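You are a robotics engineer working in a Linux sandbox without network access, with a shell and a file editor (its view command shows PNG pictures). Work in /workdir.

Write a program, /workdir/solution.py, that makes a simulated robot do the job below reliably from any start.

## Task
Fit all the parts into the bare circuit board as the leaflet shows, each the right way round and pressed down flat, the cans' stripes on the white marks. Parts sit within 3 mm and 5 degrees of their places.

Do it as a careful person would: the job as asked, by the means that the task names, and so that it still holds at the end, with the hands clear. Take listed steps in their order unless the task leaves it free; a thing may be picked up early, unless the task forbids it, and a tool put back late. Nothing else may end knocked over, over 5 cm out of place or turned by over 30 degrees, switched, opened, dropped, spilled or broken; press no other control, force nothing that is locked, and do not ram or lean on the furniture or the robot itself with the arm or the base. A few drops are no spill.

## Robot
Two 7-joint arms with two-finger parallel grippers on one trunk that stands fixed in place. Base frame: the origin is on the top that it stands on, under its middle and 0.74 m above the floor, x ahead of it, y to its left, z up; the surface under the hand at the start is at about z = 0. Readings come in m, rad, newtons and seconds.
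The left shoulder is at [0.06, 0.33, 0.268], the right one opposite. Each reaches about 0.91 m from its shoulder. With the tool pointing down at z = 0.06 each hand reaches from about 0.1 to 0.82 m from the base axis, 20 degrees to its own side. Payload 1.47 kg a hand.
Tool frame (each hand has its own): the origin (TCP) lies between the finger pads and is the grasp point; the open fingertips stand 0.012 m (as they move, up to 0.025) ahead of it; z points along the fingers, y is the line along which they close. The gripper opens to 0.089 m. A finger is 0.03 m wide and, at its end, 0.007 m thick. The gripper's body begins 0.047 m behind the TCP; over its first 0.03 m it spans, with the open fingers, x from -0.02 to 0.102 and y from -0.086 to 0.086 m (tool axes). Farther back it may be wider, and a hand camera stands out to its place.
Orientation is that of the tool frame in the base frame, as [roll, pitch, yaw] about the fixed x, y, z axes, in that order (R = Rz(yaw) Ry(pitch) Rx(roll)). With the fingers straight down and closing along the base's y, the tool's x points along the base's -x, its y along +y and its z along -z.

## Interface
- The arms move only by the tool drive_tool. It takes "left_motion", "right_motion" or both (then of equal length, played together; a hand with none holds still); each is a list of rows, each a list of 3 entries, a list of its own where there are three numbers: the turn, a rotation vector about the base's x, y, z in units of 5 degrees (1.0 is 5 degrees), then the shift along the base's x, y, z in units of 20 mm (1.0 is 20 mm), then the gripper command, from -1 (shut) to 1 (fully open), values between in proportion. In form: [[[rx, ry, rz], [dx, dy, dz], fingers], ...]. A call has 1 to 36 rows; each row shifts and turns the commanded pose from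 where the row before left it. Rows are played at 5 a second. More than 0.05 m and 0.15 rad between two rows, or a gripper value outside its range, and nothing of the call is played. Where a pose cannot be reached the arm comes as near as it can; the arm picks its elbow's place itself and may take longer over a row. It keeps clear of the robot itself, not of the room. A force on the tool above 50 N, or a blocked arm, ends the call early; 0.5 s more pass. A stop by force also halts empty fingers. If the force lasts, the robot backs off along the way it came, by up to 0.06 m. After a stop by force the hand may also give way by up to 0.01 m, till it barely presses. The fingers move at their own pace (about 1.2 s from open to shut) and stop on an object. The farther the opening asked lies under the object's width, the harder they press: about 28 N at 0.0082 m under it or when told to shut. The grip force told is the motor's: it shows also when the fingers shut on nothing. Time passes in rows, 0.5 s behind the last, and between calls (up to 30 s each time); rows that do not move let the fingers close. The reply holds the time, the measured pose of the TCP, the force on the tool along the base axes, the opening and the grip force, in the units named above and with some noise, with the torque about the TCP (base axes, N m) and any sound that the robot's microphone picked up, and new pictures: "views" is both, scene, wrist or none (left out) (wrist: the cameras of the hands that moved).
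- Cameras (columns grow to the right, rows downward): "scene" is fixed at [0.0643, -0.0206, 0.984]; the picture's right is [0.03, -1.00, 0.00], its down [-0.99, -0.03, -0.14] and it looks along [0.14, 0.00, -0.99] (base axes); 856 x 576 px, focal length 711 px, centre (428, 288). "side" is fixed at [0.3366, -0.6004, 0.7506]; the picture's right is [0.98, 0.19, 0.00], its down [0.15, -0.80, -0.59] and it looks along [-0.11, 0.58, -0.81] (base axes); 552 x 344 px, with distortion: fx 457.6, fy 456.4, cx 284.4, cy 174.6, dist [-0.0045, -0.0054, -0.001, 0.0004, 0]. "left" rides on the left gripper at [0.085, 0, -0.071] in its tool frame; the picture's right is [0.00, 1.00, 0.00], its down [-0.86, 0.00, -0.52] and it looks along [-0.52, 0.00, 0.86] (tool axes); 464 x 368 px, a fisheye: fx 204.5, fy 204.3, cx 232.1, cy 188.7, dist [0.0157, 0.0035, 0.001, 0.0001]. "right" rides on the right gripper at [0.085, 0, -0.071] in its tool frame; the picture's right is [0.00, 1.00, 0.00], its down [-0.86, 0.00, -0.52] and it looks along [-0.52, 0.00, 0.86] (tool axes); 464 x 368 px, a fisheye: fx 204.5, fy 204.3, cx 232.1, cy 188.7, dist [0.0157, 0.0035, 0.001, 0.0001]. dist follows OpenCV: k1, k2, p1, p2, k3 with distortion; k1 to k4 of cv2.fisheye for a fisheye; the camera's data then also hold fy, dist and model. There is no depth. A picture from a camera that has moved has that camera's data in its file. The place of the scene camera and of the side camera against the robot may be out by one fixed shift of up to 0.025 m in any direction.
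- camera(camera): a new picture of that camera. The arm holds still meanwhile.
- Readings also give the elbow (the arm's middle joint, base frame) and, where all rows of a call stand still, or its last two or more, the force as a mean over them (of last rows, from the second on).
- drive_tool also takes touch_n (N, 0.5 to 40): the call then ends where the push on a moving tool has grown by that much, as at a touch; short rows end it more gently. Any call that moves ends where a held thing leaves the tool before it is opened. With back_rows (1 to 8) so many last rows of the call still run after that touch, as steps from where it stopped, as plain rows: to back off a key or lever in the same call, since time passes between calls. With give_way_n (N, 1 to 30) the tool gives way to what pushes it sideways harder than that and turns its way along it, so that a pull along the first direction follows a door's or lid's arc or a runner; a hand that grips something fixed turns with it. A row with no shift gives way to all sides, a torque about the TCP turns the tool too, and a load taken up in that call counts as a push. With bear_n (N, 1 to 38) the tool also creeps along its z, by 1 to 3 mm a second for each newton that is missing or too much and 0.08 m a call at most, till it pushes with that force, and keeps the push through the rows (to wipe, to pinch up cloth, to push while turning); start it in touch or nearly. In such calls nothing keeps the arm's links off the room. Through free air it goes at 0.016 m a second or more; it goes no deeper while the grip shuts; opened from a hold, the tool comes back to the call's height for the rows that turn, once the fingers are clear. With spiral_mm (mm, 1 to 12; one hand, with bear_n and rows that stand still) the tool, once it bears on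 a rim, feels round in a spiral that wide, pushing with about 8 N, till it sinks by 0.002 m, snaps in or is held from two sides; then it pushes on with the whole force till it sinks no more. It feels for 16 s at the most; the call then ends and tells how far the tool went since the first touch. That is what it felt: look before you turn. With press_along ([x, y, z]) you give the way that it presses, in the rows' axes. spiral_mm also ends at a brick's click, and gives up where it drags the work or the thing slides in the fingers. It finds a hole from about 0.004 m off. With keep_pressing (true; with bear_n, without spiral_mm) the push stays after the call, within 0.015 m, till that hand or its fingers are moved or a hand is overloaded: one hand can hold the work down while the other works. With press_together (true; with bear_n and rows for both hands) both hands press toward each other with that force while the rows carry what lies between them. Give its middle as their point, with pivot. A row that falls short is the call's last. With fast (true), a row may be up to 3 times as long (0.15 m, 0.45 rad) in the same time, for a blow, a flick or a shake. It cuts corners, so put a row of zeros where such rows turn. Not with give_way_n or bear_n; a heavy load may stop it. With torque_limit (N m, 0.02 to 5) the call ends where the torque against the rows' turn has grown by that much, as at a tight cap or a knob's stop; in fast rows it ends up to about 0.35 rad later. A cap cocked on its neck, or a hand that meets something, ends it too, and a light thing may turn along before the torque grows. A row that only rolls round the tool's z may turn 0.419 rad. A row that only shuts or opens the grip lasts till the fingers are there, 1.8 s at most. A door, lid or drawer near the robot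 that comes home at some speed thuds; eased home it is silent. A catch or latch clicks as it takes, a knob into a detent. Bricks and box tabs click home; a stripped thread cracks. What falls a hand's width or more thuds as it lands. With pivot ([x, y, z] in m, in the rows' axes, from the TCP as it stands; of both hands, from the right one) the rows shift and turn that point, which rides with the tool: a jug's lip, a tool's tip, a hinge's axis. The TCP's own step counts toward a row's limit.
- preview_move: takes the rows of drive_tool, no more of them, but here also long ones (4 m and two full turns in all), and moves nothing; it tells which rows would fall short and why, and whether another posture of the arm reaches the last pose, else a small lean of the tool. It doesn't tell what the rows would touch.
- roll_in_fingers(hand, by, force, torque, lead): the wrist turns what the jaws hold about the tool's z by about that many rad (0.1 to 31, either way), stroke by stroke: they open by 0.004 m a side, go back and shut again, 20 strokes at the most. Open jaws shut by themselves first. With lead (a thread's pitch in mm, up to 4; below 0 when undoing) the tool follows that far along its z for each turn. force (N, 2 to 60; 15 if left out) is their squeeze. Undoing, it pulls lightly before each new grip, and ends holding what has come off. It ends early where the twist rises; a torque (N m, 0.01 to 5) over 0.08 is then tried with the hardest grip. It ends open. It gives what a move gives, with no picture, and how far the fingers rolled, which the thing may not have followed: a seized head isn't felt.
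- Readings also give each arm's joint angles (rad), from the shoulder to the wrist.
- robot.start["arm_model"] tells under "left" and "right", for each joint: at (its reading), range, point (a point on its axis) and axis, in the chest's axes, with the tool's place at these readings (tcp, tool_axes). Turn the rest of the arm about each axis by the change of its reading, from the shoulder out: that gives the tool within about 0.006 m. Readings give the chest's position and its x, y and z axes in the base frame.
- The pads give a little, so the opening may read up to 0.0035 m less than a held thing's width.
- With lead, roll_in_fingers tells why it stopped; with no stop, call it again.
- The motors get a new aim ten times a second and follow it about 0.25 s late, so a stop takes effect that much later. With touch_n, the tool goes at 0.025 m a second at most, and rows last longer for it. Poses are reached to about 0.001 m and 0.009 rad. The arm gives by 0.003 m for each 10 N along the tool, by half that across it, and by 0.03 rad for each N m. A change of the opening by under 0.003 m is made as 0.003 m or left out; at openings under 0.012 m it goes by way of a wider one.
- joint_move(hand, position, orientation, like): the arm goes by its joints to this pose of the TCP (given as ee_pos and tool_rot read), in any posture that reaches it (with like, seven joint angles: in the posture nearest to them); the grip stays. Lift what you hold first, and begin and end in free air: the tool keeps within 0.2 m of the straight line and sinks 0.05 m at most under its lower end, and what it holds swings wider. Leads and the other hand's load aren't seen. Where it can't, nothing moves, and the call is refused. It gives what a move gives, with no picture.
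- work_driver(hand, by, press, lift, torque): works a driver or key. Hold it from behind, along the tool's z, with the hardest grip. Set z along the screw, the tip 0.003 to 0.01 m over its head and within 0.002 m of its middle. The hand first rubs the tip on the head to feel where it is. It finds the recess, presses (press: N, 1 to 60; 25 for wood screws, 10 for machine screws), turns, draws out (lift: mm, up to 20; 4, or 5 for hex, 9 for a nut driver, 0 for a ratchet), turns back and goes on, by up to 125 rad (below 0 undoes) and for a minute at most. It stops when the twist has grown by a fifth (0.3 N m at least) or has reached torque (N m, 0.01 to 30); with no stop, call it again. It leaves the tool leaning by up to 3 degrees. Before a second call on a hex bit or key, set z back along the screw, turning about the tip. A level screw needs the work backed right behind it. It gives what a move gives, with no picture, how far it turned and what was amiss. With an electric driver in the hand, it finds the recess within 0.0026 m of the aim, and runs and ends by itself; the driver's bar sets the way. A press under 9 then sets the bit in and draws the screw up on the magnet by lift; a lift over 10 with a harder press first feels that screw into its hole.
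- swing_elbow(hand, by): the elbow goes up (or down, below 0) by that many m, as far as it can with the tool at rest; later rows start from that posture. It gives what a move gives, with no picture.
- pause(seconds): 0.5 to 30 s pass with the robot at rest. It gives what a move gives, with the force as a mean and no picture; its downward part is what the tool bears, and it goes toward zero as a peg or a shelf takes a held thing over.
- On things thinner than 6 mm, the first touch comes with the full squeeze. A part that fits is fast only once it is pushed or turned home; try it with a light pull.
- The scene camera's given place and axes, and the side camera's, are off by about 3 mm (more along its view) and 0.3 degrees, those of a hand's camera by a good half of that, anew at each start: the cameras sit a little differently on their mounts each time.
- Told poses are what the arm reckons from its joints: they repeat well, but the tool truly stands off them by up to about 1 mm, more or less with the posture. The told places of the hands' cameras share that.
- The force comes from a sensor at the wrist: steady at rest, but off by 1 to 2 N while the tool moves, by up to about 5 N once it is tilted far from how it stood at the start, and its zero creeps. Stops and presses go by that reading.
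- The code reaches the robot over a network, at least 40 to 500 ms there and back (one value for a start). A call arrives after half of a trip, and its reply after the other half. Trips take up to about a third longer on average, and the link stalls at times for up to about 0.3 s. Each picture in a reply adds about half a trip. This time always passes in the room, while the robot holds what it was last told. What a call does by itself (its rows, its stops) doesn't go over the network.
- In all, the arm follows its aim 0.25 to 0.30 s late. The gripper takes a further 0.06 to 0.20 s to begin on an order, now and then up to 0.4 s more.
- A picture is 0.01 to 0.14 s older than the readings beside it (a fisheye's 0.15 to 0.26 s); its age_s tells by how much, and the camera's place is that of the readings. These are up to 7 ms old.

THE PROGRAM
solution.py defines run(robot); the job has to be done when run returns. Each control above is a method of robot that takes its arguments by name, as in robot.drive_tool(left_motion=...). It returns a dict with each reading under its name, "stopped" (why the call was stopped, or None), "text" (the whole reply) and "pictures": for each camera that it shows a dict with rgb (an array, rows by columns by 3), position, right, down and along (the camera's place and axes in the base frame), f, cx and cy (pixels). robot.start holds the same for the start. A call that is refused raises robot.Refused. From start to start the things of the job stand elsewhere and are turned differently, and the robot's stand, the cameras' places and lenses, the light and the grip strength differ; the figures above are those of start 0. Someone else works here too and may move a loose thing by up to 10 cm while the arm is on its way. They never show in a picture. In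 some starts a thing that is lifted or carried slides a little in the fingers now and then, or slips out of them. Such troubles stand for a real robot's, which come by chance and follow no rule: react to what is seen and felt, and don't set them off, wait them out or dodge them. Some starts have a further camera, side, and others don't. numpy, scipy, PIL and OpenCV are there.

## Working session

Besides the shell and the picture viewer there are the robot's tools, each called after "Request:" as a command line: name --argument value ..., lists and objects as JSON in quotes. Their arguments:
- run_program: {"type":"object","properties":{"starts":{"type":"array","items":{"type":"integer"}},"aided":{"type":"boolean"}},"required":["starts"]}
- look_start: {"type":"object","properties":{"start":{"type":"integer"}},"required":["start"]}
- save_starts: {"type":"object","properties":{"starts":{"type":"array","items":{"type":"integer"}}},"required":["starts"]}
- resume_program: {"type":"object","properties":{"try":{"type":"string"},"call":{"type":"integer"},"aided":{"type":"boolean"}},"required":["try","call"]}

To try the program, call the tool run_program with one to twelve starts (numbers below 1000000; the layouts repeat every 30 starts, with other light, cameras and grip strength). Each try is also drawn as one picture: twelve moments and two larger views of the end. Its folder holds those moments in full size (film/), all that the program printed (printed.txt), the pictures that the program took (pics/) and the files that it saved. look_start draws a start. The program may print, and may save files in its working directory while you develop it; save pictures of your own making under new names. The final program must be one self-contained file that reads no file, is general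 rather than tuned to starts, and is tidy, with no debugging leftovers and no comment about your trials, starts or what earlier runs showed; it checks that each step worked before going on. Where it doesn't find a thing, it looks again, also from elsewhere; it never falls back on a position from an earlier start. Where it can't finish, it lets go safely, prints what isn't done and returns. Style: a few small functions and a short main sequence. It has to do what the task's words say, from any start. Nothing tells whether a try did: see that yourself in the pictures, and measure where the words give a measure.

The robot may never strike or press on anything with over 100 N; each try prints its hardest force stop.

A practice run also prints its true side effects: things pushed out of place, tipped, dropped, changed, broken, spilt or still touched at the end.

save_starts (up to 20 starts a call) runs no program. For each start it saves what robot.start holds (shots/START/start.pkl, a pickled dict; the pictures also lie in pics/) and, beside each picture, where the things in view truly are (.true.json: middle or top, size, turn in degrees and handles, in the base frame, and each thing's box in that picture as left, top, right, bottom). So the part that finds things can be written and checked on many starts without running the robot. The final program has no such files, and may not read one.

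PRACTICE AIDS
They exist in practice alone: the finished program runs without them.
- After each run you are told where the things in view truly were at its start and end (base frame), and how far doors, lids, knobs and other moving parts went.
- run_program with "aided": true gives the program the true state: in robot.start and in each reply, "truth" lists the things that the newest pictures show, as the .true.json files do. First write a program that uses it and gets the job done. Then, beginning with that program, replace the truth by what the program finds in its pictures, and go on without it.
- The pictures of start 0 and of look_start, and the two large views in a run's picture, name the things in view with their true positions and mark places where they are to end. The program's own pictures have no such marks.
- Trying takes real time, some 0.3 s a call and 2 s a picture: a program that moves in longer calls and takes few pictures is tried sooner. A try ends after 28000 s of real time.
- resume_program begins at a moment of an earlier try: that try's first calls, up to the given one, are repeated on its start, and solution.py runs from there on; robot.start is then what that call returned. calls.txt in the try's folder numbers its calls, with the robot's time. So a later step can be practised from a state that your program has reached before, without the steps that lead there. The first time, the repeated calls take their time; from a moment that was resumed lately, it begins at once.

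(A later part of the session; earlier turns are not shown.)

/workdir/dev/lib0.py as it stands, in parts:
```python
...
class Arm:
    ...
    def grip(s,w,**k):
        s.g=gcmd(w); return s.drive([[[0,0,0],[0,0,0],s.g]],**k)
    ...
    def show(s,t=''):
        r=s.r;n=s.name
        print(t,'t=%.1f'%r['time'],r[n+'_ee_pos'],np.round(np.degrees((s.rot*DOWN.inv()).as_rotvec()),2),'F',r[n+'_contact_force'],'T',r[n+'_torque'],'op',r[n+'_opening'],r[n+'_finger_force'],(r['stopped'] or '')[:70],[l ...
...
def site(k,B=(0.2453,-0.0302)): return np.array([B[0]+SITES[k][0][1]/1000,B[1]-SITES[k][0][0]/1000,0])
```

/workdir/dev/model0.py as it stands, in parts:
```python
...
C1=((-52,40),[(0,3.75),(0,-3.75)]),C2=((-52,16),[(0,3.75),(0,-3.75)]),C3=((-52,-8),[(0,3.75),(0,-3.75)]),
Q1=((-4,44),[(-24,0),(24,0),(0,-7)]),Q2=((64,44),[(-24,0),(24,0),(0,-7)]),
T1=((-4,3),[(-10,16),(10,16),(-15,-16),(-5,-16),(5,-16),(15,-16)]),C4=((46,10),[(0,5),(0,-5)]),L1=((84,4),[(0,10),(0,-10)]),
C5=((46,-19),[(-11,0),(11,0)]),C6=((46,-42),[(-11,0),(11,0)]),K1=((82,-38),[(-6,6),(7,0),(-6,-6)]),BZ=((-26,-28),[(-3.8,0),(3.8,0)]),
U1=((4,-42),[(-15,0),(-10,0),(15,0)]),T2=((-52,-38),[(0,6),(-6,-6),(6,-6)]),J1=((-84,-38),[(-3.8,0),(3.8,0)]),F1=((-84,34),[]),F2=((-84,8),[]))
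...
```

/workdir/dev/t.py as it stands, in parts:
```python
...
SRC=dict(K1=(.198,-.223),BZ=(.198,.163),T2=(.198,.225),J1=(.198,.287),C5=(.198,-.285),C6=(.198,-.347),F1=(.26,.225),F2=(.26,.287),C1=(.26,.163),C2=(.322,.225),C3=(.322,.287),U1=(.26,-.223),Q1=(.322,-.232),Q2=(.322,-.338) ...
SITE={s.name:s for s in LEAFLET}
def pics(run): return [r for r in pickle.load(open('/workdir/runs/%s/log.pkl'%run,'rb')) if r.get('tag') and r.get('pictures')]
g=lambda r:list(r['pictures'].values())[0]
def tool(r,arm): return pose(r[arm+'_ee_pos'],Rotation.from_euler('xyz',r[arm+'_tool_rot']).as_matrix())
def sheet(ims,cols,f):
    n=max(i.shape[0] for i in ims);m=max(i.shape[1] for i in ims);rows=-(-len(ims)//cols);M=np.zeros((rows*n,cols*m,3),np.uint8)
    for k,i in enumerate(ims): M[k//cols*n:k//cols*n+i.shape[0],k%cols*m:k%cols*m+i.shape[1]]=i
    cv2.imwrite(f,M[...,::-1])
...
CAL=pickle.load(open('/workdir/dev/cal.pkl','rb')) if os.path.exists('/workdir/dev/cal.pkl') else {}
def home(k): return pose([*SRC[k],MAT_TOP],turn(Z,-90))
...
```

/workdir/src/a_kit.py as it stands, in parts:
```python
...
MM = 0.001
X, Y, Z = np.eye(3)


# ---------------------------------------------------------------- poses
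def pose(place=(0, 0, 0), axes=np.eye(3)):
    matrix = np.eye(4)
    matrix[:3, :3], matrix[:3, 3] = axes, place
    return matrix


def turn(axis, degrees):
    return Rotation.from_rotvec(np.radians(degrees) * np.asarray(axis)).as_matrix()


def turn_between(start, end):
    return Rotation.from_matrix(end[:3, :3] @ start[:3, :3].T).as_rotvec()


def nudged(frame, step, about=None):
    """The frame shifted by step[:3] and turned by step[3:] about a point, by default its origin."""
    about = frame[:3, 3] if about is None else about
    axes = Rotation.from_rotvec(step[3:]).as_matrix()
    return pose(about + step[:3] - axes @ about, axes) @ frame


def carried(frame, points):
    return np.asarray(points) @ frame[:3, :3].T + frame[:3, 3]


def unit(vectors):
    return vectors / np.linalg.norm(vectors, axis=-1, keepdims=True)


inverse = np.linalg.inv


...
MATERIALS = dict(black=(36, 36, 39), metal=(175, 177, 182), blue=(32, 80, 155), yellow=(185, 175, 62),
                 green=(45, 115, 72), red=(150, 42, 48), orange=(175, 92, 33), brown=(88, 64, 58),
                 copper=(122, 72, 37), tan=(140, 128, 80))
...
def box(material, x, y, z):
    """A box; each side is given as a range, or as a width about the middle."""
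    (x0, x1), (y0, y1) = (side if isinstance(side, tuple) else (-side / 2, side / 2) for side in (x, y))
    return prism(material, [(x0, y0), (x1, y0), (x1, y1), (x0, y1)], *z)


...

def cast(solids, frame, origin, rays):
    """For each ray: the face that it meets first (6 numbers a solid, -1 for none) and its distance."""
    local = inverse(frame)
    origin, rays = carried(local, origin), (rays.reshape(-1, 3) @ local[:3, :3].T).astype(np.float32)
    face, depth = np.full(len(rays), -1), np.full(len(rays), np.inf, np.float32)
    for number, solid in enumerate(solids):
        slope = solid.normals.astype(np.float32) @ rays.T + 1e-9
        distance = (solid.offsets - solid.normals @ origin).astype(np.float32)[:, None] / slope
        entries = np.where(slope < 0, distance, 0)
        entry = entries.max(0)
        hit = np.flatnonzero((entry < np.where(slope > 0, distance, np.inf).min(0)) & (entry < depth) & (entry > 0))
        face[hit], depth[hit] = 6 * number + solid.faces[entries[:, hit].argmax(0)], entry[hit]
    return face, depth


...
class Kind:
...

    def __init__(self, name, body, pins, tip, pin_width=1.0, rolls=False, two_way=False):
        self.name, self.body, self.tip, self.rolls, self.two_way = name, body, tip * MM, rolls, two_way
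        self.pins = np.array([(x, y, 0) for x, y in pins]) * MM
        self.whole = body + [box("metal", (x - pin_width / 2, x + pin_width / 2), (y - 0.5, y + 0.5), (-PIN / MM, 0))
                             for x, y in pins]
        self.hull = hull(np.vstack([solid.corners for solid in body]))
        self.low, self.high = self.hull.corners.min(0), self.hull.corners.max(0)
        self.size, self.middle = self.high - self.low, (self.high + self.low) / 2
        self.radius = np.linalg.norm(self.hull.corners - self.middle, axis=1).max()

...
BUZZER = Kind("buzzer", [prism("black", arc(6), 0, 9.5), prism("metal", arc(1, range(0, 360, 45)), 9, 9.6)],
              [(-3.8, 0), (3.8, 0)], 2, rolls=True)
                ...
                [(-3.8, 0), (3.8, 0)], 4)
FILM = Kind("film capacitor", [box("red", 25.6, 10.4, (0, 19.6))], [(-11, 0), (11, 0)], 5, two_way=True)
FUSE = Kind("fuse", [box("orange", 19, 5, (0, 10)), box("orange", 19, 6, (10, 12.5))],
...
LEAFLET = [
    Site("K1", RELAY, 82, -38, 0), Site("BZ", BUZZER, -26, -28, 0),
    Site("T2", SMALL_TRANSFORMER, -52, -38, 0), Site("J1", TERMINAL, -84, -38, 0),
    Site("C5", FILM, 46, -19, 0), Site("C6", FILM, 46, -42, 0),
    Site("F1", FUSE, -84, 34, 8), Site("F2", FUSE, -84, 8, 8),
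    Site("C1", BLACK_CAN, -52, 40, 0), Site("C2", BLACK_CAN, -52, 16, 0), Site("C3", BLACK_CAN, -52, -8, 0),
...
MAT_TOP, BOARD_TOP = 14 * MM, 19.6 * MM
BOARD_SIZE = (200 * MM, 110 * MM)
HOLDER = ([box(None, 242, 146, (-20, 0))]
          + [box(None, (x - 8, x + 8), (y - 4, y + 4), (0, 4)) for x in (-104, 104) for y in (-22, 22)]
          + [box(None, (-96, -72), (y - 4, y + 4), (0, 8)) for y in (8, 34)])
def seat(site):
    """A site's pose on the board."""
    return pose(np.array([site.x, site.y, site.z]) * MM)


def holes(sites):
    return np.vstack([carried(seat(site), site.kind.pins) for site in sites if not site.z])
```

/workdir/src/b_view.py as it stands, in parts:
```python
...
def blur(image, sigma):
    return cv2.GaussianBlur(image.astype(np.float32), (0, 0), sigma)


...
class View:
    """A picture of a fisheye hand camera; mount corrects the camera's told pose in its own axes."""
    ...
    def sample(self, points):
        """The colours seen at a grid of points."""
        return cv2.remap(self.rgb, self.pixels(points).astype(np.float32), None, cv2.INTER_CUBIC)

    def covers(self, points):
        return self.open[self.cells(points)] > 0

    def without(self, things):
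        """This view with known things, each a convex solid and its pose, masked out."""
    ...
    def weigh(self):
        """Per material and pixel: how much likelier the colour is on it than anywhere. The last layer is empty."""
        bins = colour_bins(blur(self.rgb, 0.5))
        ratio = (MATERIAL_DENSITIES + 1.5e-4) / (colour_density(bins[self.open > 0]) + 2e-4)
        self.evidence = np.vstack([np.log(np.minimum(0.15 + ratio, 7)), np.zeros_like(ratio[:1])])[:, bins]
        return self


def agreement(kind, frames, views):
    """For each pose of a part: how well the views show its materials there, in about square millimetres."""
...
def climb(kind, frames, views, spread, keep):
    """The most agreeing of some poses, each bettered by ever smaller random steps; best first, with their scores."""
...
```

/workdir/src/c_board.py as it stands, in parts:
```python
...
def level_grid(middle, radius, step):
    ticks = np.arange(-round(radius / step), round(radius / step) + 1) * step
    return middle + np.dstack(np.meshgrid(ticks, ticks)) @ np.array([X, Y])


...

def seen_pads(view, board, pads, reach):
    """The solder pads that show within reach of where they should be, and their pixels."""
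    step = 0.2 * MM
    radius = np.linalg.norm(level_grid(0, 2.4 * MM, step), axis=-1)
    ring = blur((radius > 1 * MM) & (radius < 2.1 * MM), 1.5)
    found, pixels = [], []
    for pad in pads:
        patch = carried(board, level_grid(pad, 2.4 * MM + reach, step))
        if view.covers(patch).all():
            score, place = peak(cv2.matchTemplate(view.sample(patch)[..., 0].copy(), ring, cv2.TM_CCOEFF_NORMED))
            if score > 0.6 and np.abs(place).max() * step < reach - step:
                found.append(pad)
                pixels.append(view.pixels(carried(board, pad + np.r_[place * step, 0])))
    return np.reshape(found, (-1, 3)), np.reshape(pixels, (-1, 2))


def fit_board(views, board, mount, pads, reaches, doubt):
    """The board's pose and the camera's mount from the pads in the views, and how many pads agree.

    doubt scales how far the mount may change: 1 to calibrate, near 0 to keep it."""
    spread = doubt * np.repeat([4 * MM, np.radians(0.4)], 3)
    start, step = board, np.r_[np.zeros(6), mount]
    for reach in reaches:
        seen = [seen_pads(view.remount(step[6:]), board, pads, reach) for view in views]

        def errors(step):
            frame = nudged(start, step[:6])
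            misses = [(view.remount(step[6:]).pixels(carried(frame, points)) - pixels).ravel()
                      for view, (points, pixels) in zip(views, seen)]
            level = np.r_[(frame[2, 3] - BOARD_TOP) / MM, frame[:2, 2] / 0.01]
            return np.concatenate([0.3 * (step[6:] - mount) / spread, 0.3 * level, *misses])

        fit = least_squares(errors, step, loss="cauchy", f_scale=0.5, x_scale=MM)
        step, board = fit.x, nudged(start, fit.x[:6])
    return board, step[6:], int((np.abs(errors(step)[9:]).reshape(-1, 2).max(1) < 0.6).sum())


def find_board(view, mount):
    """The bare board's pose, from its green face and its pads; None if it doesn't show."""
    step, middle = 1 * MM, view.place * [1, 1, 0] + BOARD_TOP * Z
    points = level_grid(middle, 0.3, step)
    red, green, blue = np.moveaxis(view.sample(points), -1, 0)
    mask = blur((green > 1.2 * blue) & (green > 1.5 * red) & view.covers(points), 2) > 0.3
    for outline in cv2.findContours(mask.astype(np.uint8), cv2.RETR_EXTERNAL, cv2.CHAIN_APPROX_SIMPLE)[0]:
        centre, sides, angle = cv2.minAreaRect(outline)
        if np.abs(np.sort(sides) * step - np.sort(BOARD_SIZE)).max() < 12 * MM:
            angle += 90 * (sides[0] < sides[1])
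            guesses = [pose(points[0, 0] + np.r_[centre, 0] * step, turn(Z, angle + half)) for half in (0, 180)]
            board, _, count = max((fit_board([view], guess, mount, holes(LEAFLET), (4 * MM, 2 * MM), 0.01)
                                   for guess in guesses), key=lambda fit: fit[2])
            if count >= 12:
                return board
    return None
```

View /workdir/v/a.png

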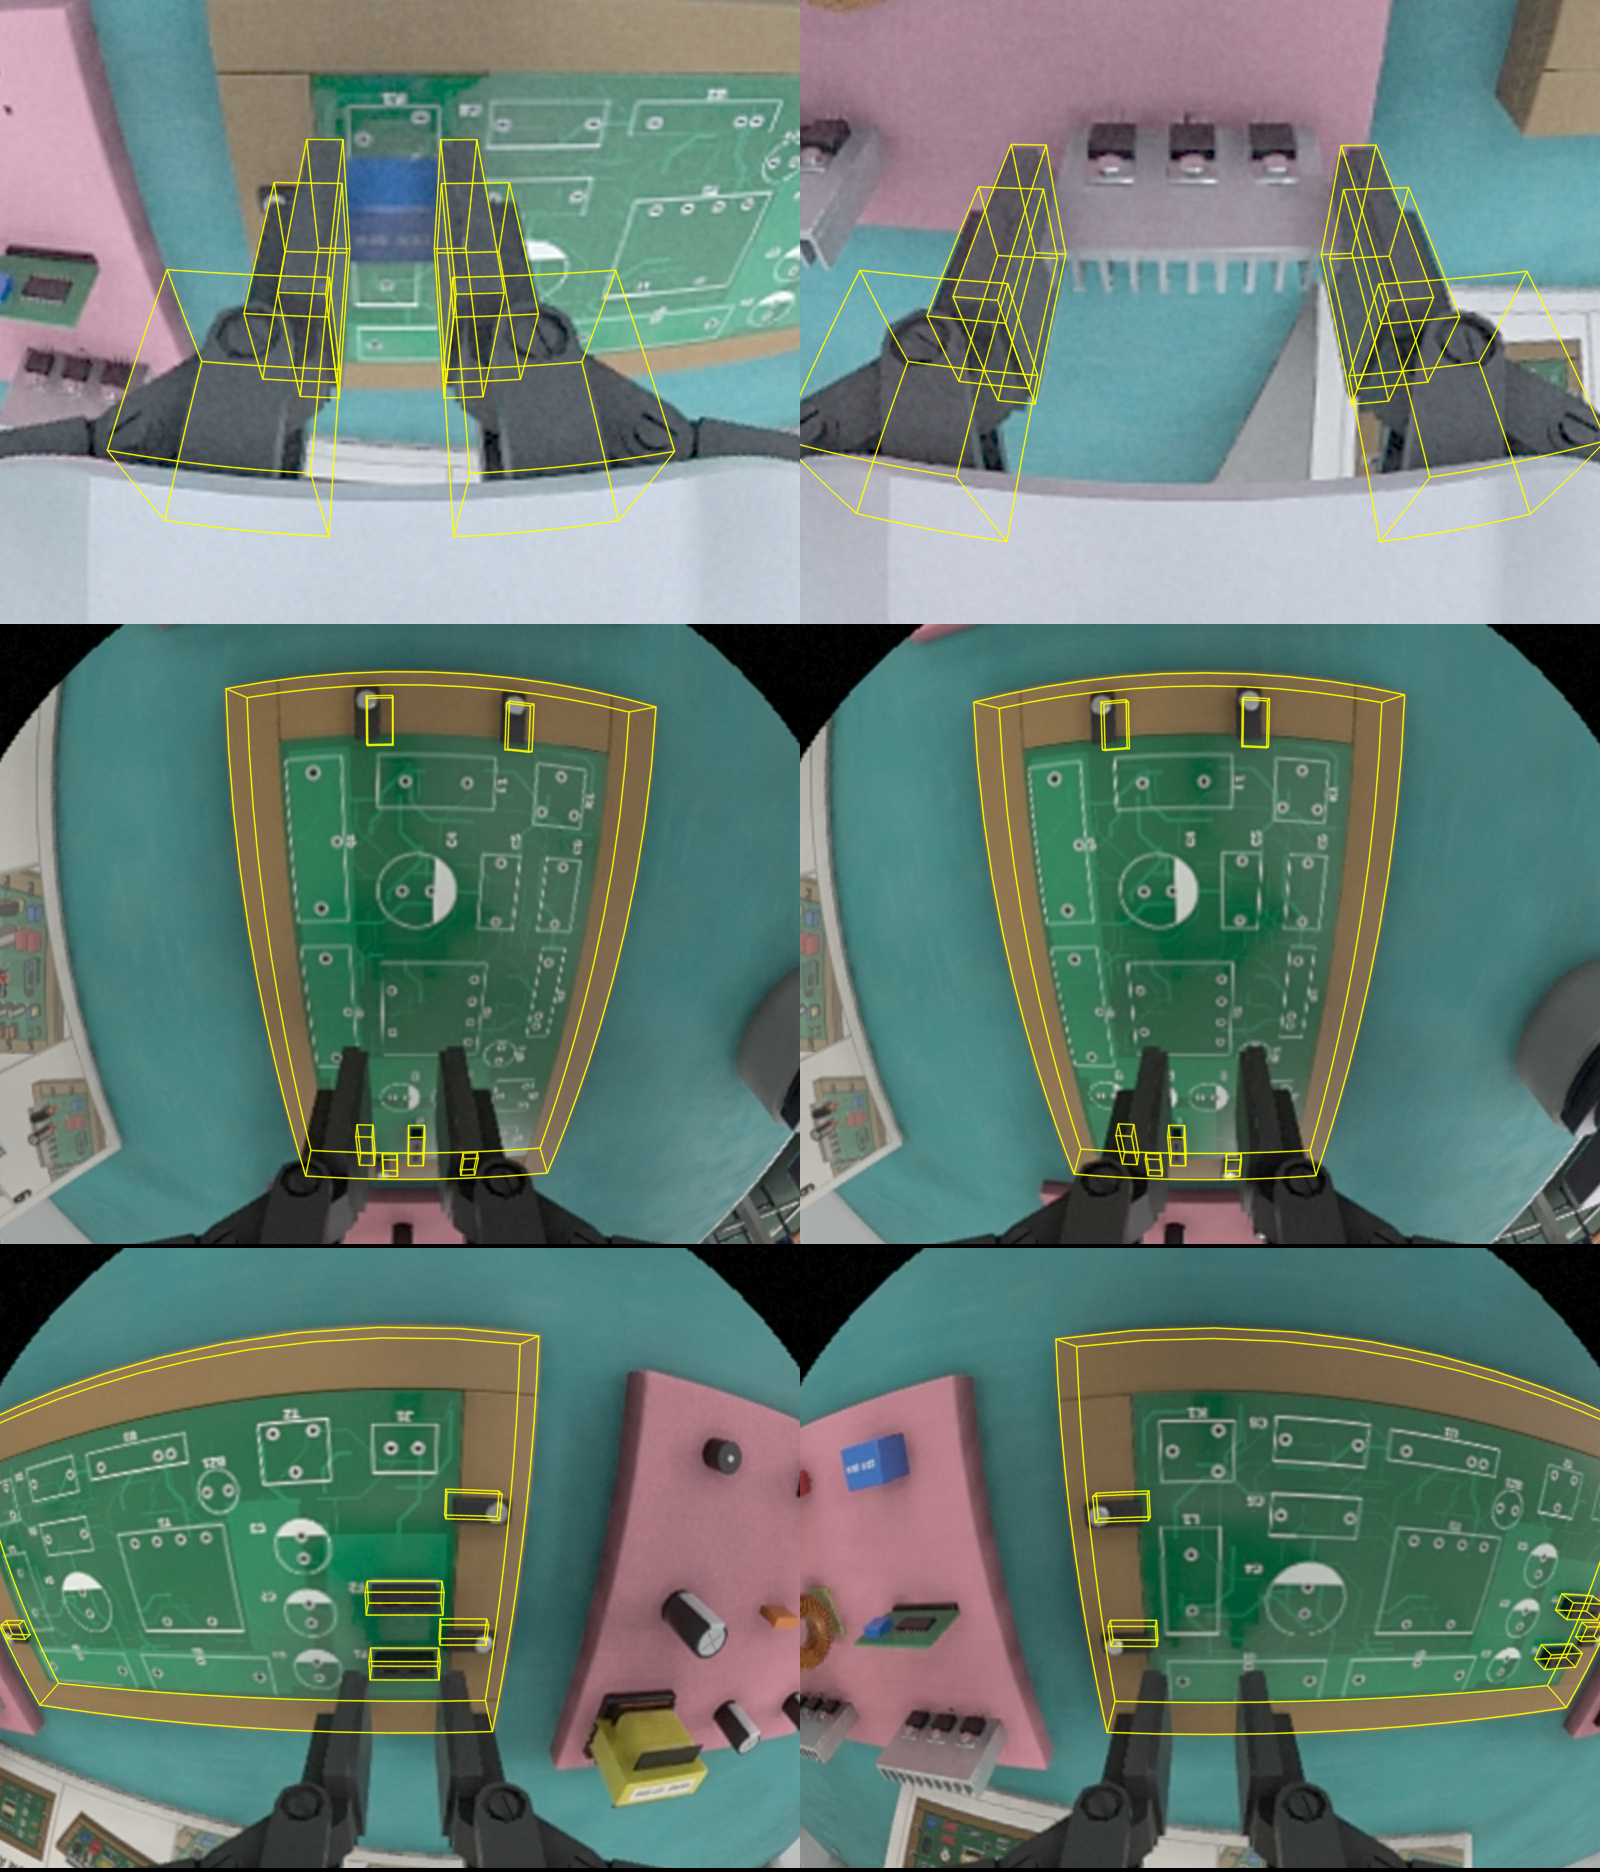

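```bash
cd /workdir && python3 - <<'E'
s=open('src/a_kit.py').read()
s=s.replace("[box(None, (x - 8, x + 8), (y - 4, y + 4), (0, 4)) for x in (-104, 104) for y in (-22, 22)]","[box(None, (x - 9, x + 9), (y - 4, y + 4), (0, 6)) for x in (-106, 106) for y in (-22, 24)]")
s=s.replace(", two_way=True","").replace(", two_way=False","").replace("self.rolls, self.two_way = name, body, tip * MM, rolls, two_way","self.rolls = name, body, tip * MM, rolls")
s=s.replace('''inverse = np.linalg.inv
''','''def tilt(frame):
    """The angle of a frame's z axis from the vertical, in degrees."""
    return np.degrees(np.arccos(np.clip(frame[2, 2], -1, 1)))


inverse = np.linalg.inv
''')
s=s.replace('''def cast(solids''','''def gaps(points, things):
    """For each point: how far it lies outside the nearest of some things, each a convex solid and its pose."""
    return np.min([(carried(inverse(frame), points) @ solid.normals.T - solid.offsets).max(-1)
                   for solid, frame in things], axis=0)


def cast(solids''')
open('src/a_kit.py','w').write(s)
s=open('src/c_board.py').read()
s=s[:s.index('def find_board')]+'''def patches(views, height, test):
    """The pose and sides of each level patch at a height whose colour passes a test in all near views."""
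    step = 1.5 * MM
    points = level_grid(HUB * [1, 1, 0] + height * Z, 0.54, step)
    shown, failed = np.zeros((2, *points.shape[:2]), bool)
    for view in views:
        near = view.covers(points) & (np.linalg.norm((points - view.place)[..., :2], axis=-1) < 0.22)
        shown |= near
        failed |= near & ~test(*np.moveaxis(view.sample(points), -1, 0))
    mask = (blur(shown & ~failed, 1.5) > 0.4).astype(np.uint8)
    for outline in cv2.findContours(mask, cv2.RETR_EXTERNAL, cv2.CHAIN_APPROX_SIMPLE)[0]:
        centre, sides, angle = cv2.minAreaRect(outline)
        axes = turn(Z, angle + 90 * (sides[0] < sides[1]))
        yield pose(points[0, 0] + np.r_[centre, 0] * step, axes), np.sort(sides)[::-1] * step


def find_board(view):
    """The bare board's pose, from its green face and its pads; None if it doesn't show."""
    for frame, sides in patches([view], BOARD_TOP, lambda r, g, b: (g > 1.2 * b) & (g > 1.5 * r)):
        if np.abs(sides - BOARD_SIZE).max() < 12 * MM:
            fits = [fit_board([view], frame @ pose(axes=turn(Z, half)), np.zeros(6), (4 * MM, 2 * MM), 0.01)
                    for half in (0, 180)]
            board, _, count = max(fits, key=lambda fit: fit[2])
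            if count >= 10:
                return board
    return None


def find_mats(views):
    return [(box(None, *sides / MM, (-MAT_TOP / MM, 0)), frame)
            for frame, sides in patches(views, MAT_TOP, lambda r, g, b: (r > 1.25 * g) & (b > 0.95 * g))
            if sides.min() > 0.08]
'''
s=s.replace("def seen_pads(view, board, pads, reach)","def seen_pads(view, board, reach)").replace("for pad in pads:","for pad in PADS:").replace("board, mount, pads, reaches","board, mount, reaches").replace("board, pads, reach)","board, reach)").replace("    start, step = board","    start, step = board")
open('src/c_board.py','w').write(s)
s=open('src/a_kit.py').read()
s=s[:s.index('def holes(')]+'''PADS = np.vstack([carried(seat(site), site.kind.pins) for site in LEAFLET if not site.z])
'''
s=s.replace("X, Y, Z = np.eye(3)\n","X, Y, Z = np.eye(3)\nHUB = np.array([0.27, 0, 0.13])  # a place for the tool in easy reach of both hands, and above all parts\n")
open('src/a_kit.py','w').write(s)
E
cat > src/d_find.py <<'E'


# ---------------------------------------------------------------- finding parts

def nearest_views(views, point, count=4):
    showing = [view for view in views if view.covers(point)]
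    return sorted(showing, key=lambda view: np.linalg.norm(view.place - point))[:count]


def likely_spots(kind, views, points, allowed, count):
    """The points of a level grid around which the views show most of a kind's materials."""
    layers = [list(MATERIALS).index(material) for material in {solid.material for solid in kind.body}]
    total, weights = 0, 1e-9
    for view in views:
        cells = view.cells(points)
        weight = view.open[cells] / np.linalg.norm(points - view.place, axis=-1) ** 4
        total, weights = total + weight * view.evidence[layers].max(0)[cells].clip(0), weights + weight
    size = kind.radius / np.linalg.norm(points[0, 1] - points[0, 0])
    total = blur(total / weights * allowed, 0.4 * size)
    tops = (total == cv2.dilate(total, np.ones((int(size) * 2 + 1,) * 2))) & (total > 0.1)
    return points[tops][np.argsort(-total[tops])[:count]]


def placings(kind, rests, place, reach):
    """A part in each of its rests and all directions, with its middle over or near a place on the ground."""
    ticks = (-reach, 0, reach)
    frames = [pose(axes=turn(Z, yaw)) @ rest for rest in rests for yaw in range(0, 360, 15)]
    frames = np.array([pose(place - carried(frame, kind.middle) * [1, 1, 0]) @ frame for frame in frames])
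    return np.vstack([pose([x, y, 0]) @ frames for x in ticks for y in ticks])


def showing(kind, score):
    """A score as a share of what a part gets that shows clearly."""
    _, materials, area = kind.looks
    return score / (1.9 * area * (materials >= 0).sum(1).mean())


def facing_like(board, kind, frame, views):
    """A standing part turned to face as the board does, unless the views show that it doesn't."""
    angle = np.degrees(turn_between(frame, board)[2])
    angle = angle if kind is BUZZER else 180 * round(angle / 180)
    turned = nudged(frame, np.r_[0, 0, 0, np.radians(angle) * Z], carried(frame, kind.middle))
    scores = showing(kind, agreement(kind, np.array([frame, turned]), views))
    return turned if scores[1] > scores[0] - 0.08 else frame


def find_standing(kind, views, mats, board):
    """The pose of a part that stands in a mat; None if none shows."""
    points = level_grid(HUB * [1, 1, 0] + (MAT_TOP + 0.7 * kind.size[2]) * Z, 0.54, 3 * MM)
    on_mat = gaps(points * [1, 1, 0] + MAT_TOP * Z, mats) < 5 * MM
    best, found = 0.15, None
    for spot in likely_spots(kind, views, points, on_mat, 4):
        near = nearest_views(views, spot)
        if near:
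            guesses = placings(kind, [pose()], spot * [1, 1, 0] + MAT_TOP * Z, 0.25 * kind.radius)
            frames, scores = climb(kind, guesses, near, (2, 2, 0, 0, 0, 8), 6)
            if showing(kind, scores[0]) > best:
                best, found = showing(kind, scores[0]), facing_like(board, kind, frames[0], near)
    return found
E
cat > src/e_hand.py <<'E'


# ---------------------------------------------------------------- the hands

DOWN = turn(Y, 180)
WIDEST = 89 * MM
SHOULDERS = {1: np.array([0.06, 0.33]), -1: np.array([0.06, -0.33])}
Grip = namedtuple("Grip", "held width")  # held: the part's pose in the tool's frame


class Trouble(Exception):
    """A step did not go as planned."""


def pointing_down(place, yaw=0, pitch=0):
    return pose(place, turn(Z, yaw) @ turn(Y, pitch) @ DOWN)


def backed(tool, distance):
    return tool @ pose(-distance * Z)


def raised(tool):
    """The tool drawn back along its fingers to the height at which it travels."""
    return backed(tool, max(HUB[2] - tool[2, 3], 0) / max(-tool[2, 2], 0.5))


def fingertip(opening):
    """How far the fingertips stand ahead of the tool's origin."""
    return np.interp(opening / MM, [30, 45, 60, 89], [25, 23.7, 21, 12.5]) * MM


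def fingers(opening, stroke=0):
    """The fingers' pads, shanks and links in the tool's frame, with the room they need to open by a stroke."""
    tip, half = fingertip(opening) / MM, opening / MM / 2
    return [box(None, width, (side * half, side * (half + thick + stroke / MM / 2))[::side], (tip - back, tip - front))
            for side in (1, -1)
            for width, thick, front, back in ((30, 7, 0, 38), (19, 13, 6.5, 38), (22, 19, 38, 50), (26, 36, 50, 70))]


class Hand:
    """One arm: its readings, the pose it was last sent to, its camera's mount, and the board as it sees it."""

    def __init__(self, robot, name, side):
        self.robot, self.name, self.side = robot, name, side
        self.mount, self.board, self.grip, self.asked = np.zeros(6), None, None, WIDEST
        self.rest = pointing_down([0.33, 0.55 * side, 0.30], 50 * side)
        self.read(robot.start)
        self.aim = self.tool

    def read(self, reply):
        axes = Rotation.from_euler("xyz", reply[self.name + "_tool_rot"]).as_matrix()
        self.tool = pose(reply[self.name + "_ee_pos"], axes)
        self.force, self.opening = np.array(reply[self.name + "_contact_force"]), reply[self.name + "_opening"]

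    def rows(self, goals, pace, turning):
        rows, fingers_at = [], float(np.clip(2 * self.asked / WIDEST - 1, -1, 1))
        for start, goal in zip([self.aim, *goals], goals):
            shift, angle = goal[:3, 3] - start[:3, 3], np.degrees(turn_between(start, goal))
            count = int(max(np.linalg.norm(shift) / pace, np.linalg.norm(angle) / turning)) + 1
            rows += [[(angle / 5 / count).tolist(), (shift / 0.02 / count).tolist(), fingers_at]] * count
        return rows

    def drive(self, goals, pace=40 * MM, **options):
        """Go through some poses; the reply is returned. A part that leaves the fingers is a trouble."""
        rows = self.rows(goals, pace, 8)
        for first in range(0, len(rows), 36):
            reply = self.robot.drive_tool(**{self.name + "_motion": rows[first:first + 36]}, **options)
            if reply["stopped"]:
                break
        self.read(reply)
        self.aim = self.tool if reply["stopped"] else goals[-1]
        if self.grip and self.opening < max(self.grip.width - 5 * MM, 1 * MM):
            self.grip = None
            raise Trouble("the part slipped out of the fingers")
        return reply

    def move(self, *goals, pace=40 * MM, **options):
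        """Go through some poses in free air, and check the arrival."""
        self.drive(goals, pace, **options)
        shift, angle = self.aim[:3, 3] - self.tool[:3, 3], turn_between(self.tool, self.aim)
        self.aim = nudged(self.tool, np.r_[shift.clip(-0.7 * MM, 0.7 * MM), angle.clip(-0.006, 0.006)])
        if np.linalg.norm(goals[-1][:3, 3] - self.tool[:3, 3]) > 4 * MM or np.linalg.norm(angle) > 0.06:
            raise Trouble(f"the {self.name} hand did not get where it was sent")

    def heading(self, tool):
        """The tool's yaw from the arm's own direction, in degrees along the range that the wrist can turn."""
        _, _, z, w = Rotation.from_matrix(tool[:3, :3] @ DOWN.T).as_quat()
        out = tool[:2, 3] - SHOULDERS[self.side]
        return (self.side * np.degrees(2 * np.arctan2(z, w) - np.arctan2(out[1], out[0])) + 15) % 360 - 15

    def route(self, start, goal):
        """Up, across and down; a large turn is made over the middle of the bench, the way the wrist allows."""
        yaw = self.heading(pose(HUB, goal[:3, :3])) - self.heading(pose(HUB, start[:3, :3]))
        turning = [pose(HUB, turn(Z, self.side * yaw * part) @ start[:3, :3]) for part in (0, 1 / 3, 2 / 3, 1)]
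        return [raised(start), *(turning if abs(yaw) > 100 else []), raised(goal), goal]

    def travel(self, goal):
        self.move(*self.route(self.aim, goal))

    def strain(self, tool):
        """How awkward a pose is: near the arm's foot, at arm's length, or at the end of the wrist's range."""
        out = np.linalg.norm(tool[:2, 3] - SHOULDERS[self.side])
        room = min(np.linalg.norm(carried(tool, [0.1, 0, -0.07])[:2] - foot) for foot in SHOULDERS.values())
        wound = abs(self.heading(tool) - 165) > 160
        return 3 * max(0.25 - out, 0) + max(out - 0.62, 0) + 5 * max(0.13 - room, 0) + 0.15 * wound

    def can_reach(self, *goals):
        way = [step for start, goal in zip([self.aim, *goals], goals) for step in self.route(start, goal)]
        try:
            preview = self.robot.preview_move(**{self.name + "_motion": self.rows(way, 1, 179)})
        except self.robot.Refused:
            return False
        return "every row is in reach" in preview["text"]

    def open(self, width):
        self.grip, self.asked = None, width
        self.drive([self.aim])

    def close(self, grip):
        self.open(0)
        if abs(self.opening - grip.width) > 4 * MM:
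            self.open(min(max(self.opening, grip.width) + 8 * MM, WIDEST))
            raise Trouble("the fingers did not close on the part as planned")
        self.grip = grip._replace(width=self.opening)

    def fingers(self):
        return [(solid, self.tool) for solid in fingers(max(self.opening, 0))]

    def look(self):
        """A picture of the hand's camera once the arm has settled, without the fingers."""
        self.drive([self.aim] * 3)
        picture = self.robot.camera(camera=self.name)["pictures"][self.name]
        return View(picture, self.mount).without(self.fingers()).weigh()
E
cat > dev/v14.py <<'E'
exec(open('dev/t.py').read())
for st in range(4,10):
    run='014_start%d'%st;V=[];t=time.time()
    for r in pics(run):
        if r['tag'][0]=='survey' and not(r['tag'][1]=='mid' and r['arm']=='left'):
            V.append(View(g(r),CAL[run,r['arm']][1]).without([(s,tool(r['read'],r['arm'])) for s in fingers(.088)]).weigh())
    mats=find_mats(V);B=CAL[run,'left'][0];out=[]
    print(st,[(f[:2,3]*1000,s.corners.max(0)[:2]*2000,np.degrees(np.arctan2(f[1,0],f[0,0])).round(1)) for s,f in mats],find_board(V[1])[:3,3])
    for s in sorted(LEAFLET,key=lambda s:-s.kind.size.prod()):
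        F=find_standing(s.kind,V,mats,B)
        if F is None: out.append(s.name+':NONE');continue
        e=min((F[:2,3]-SRC[x.name] for x in LEAFLET if x.kind is s.kind),key=np.linalg.norm)
        sc=showing(s.kind,agreement(s.kind,F[None],nearest_views(V,carried(F,s.kind.middle)))[0])
        out.append('%s %.0f %.0f° %.2f'%(s.name,np.linalg.norm(e)*1000,np.degrees(turn_between(B,F)[2]),sc))
        V=[v.without([(s.kind.hull,F)]) for v in V]
    print('  ',' | '.join(out),'%.1fs'%(time.time()-t))
E
python3 dev/v14.py
```

```text
4 [(array([265.5 , 224.25]), array([187.5, 177. ]), np.float64(90.0)), (array([ 262.5 , -284.25]), array([187.5, 177. ]), np.float64(90.0))] [ 0.25 -0.03  0.01]
   T1 2 6° 0.32 | Q1 5 -1° 0.65 | Q2 2 1° 0.60 | C4 1 4° 0.48 | L1 1 165° 0.46 | U1:NONE | C1 1 11° 0.23 | C2 1 10° 0.23 | C3 1 2° 0.19 | T2:NONE | C5 2 1° 0.38 | C6 1 0° 0.31 | K1 2 -15° 0.15 | J1 1 -2° 0.16 | F1:NONE | F2:NONE | BZ 0 0° 0.24 4.3s
5 [(array([265.5 , 224.25]), array([187.5, 177. ]), np.float64(90.0)), (array([ 267. , -283.5]), array([186., 177.]), np.float64(90.0))] [ 0.24 -0.03  0.02]
   T1 1 7° 0.31 | Q1 6 -175° 0.66 | Q2 6 178° 0.57 | C4 2 83° 0.49 | L1 0 7° 0.52 | U1:NONE | C1 1 1° 0.23 | C2 1 11° 0.22 | C3 1 5° 0.17 | T2:NONE | C5 4 -5° 0.33 | C6 1 -4° 0.33 | K1:NONE | J1 1 5° 0.24 | F1:NONE | F2:NONE | BZ 1 -0° 0.26 3.6s
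6 [(array([264. , 226.5]), array([189., 177.]), np.float64(90.0)), (array([ 264.75, -282.75]), array([187.5, 175.5]), np.float64(90.0))] [ 0.25 -0.03  0.02]
   T1 2 -3° 0.33 | Q1 6 -2° 0.64 | Q2 2 2° 0.58 | C4 3 0° 0.37 | L1 1 -11° 0.36 | U1:NONE | C1 1 13° 0.32 | C2 1 14° 0.25 | C3 2 30° 0.24 | T2:NONE | C5 3 -1° 0.37 | C6 1 1° 0.23 | K1 3 4° 0.13 | J1 2 -2° 0.21 | F1:NONE | F2:NONE | BZ 2 43° 0.33 3.9s
7 [(array([264.  , 225.75]), array([187.5, 177. ]), np.float64(90.0)), (array([ 264.75, -282.75]), array([187.5, 178.5]), np.float64(90.0))] [ 0.25 -0.03  0.02]
   T1 1 5° 0.26 | Q1 5 -1° 0.61 | Q2 12 179° 0.53 | C4 3 98° 0.46 | L1 1 171° 0.51 | U1:NONE | C1 1 30° 0.24 | C2 1 35° 0.21 | C3 1 17° 0.19 | T2:NONE | C5 3 -4° 0.28 | C6 3 -8° 0.30 | K1:NONE | J1 1 -3° 0.21 | F1:NONE | F2:NONE | BZ 1 0° 0.20 3.6s
8 [(array([264.75, 225.  ]), array([186. , 175.5]), np.float64(90.0)), (array([ 263.25, -285.  ]), array([186. , 175.5]), np.float64(90.0))] [ 0.25 -0.03  0.02]
   T1 1 2° 0.34 | Q1 4 -1° 0.50 | Q2 1 1° 0.50 | C4 1 102° 0.43 | L1 3 165° 0.36 | U1:NONE | C1 1 25° 0.30 | C2 0 12° 0.23 | C3 2 11° 0.17 | T2:NONE | C5:NONE | C6:NONE | K1 1 8° 0.13 | J1 1 -4° 0.23 | F1:NONE | F2:NONE | BZ 1 0° 0.31 3.9s
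9 [(array([264.09, 226.74]), array([188.65, 178.48]), np.float64(89.3)), (array([ 265.98, -283.82]), array([187.95, 178.21]), np.float64(89.1))] [ 0.24 -0.03  0.02]
   T1 1 -2° 0.30 | Q1 2 -0° 0.55 | Q2 6 178° 0.43 | C4 1 82° 0.34 | L1 1 6° 0.48 | U1:NONE | C1 1 12° 0.15 | C2:NONE | C3:NONE | T2:NONE | C5 3 -4° 0.40 | C6 1 -3° 0.39 | K1:NONE | J1 3 -2° 0.24 | F1:NONE | F2:NONE | BZ 61 -0° 0.30 3.9s
```

```bash
cd /workdir && cat >> dev/t.py <<'E'
def evid(kind,frame,view,n=110):
    mid=carried(frame,kind.middle);ahead=unit(mid-view.place);a=unit(np.cross(ahead,view.axes[:,1]));b=np.cross(ahead,a)
    t=np.linspace(-1,1,n)*(kind.radius+.004);P=mid+np.dstack(np.meshgrid(t,t))@np.array([a,b])
    im=np.clip(view.sample(P),0,255).astype(np.uint8);f=cast(kind.body,frame,view.place,unit(P-view.place))[0].reshape(n,n)
    mats=np.array([list(MATERIALS).index(s.material) for s in kind.body]);r,c=view.cells(P)
    E=np.where(f>=0,view.evidence[mats[f//6],r,c],view.evidence[mats].max(0)[r,c])*view.open[r,c]
    e=np.repeat(np.clip((E+2)*64,0,255).astype(np.uint8)[...,None],3,2)
    m=np.zeros((n,n),bool);m[1:]|=f[1:]//6!=f[:-1]//6;m[:,1:]|=f[:,1:]//6!=f[:,:-1]//6;e[m]=(255,0,0)
    return np.vstack([im[::-1,::-1],e[::-1,::-1]])
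E
cat > dev/v15.py <<'E'
exec(open('dev/t.py').read())
ims=[];KS='K1 BZ T2 J1 C5 F1 C1 U1 Q1 C4 L1 T1'.split()
for run,tags in(('014_start9','s'),('014_start8','s'),('014_start8','m'),('014_start9','a'),('014_start8','a')):
    L=pics(run)
    for k in KS:
        tag={'s':('survey','left' if SRC[k][1]>0 else 'right'),'m':('survey','mid'),'a':(k,'above')}[tags]
        r=[r for r in L if r['tag']==tag][0]
        v=View(g(r),CAL[run,r['arm']][1]).without([(s,tool(r['read'],r['arm'])) for s in fingers(r['read'][r['arm']+'_opening'])]).weigh()
        ims.append(evid(SITE[k].kind,home(k),v,125))
sheet(ims,12,'v/a.png')
E
python3 dev/v15.py
```

```text
(no output)
```

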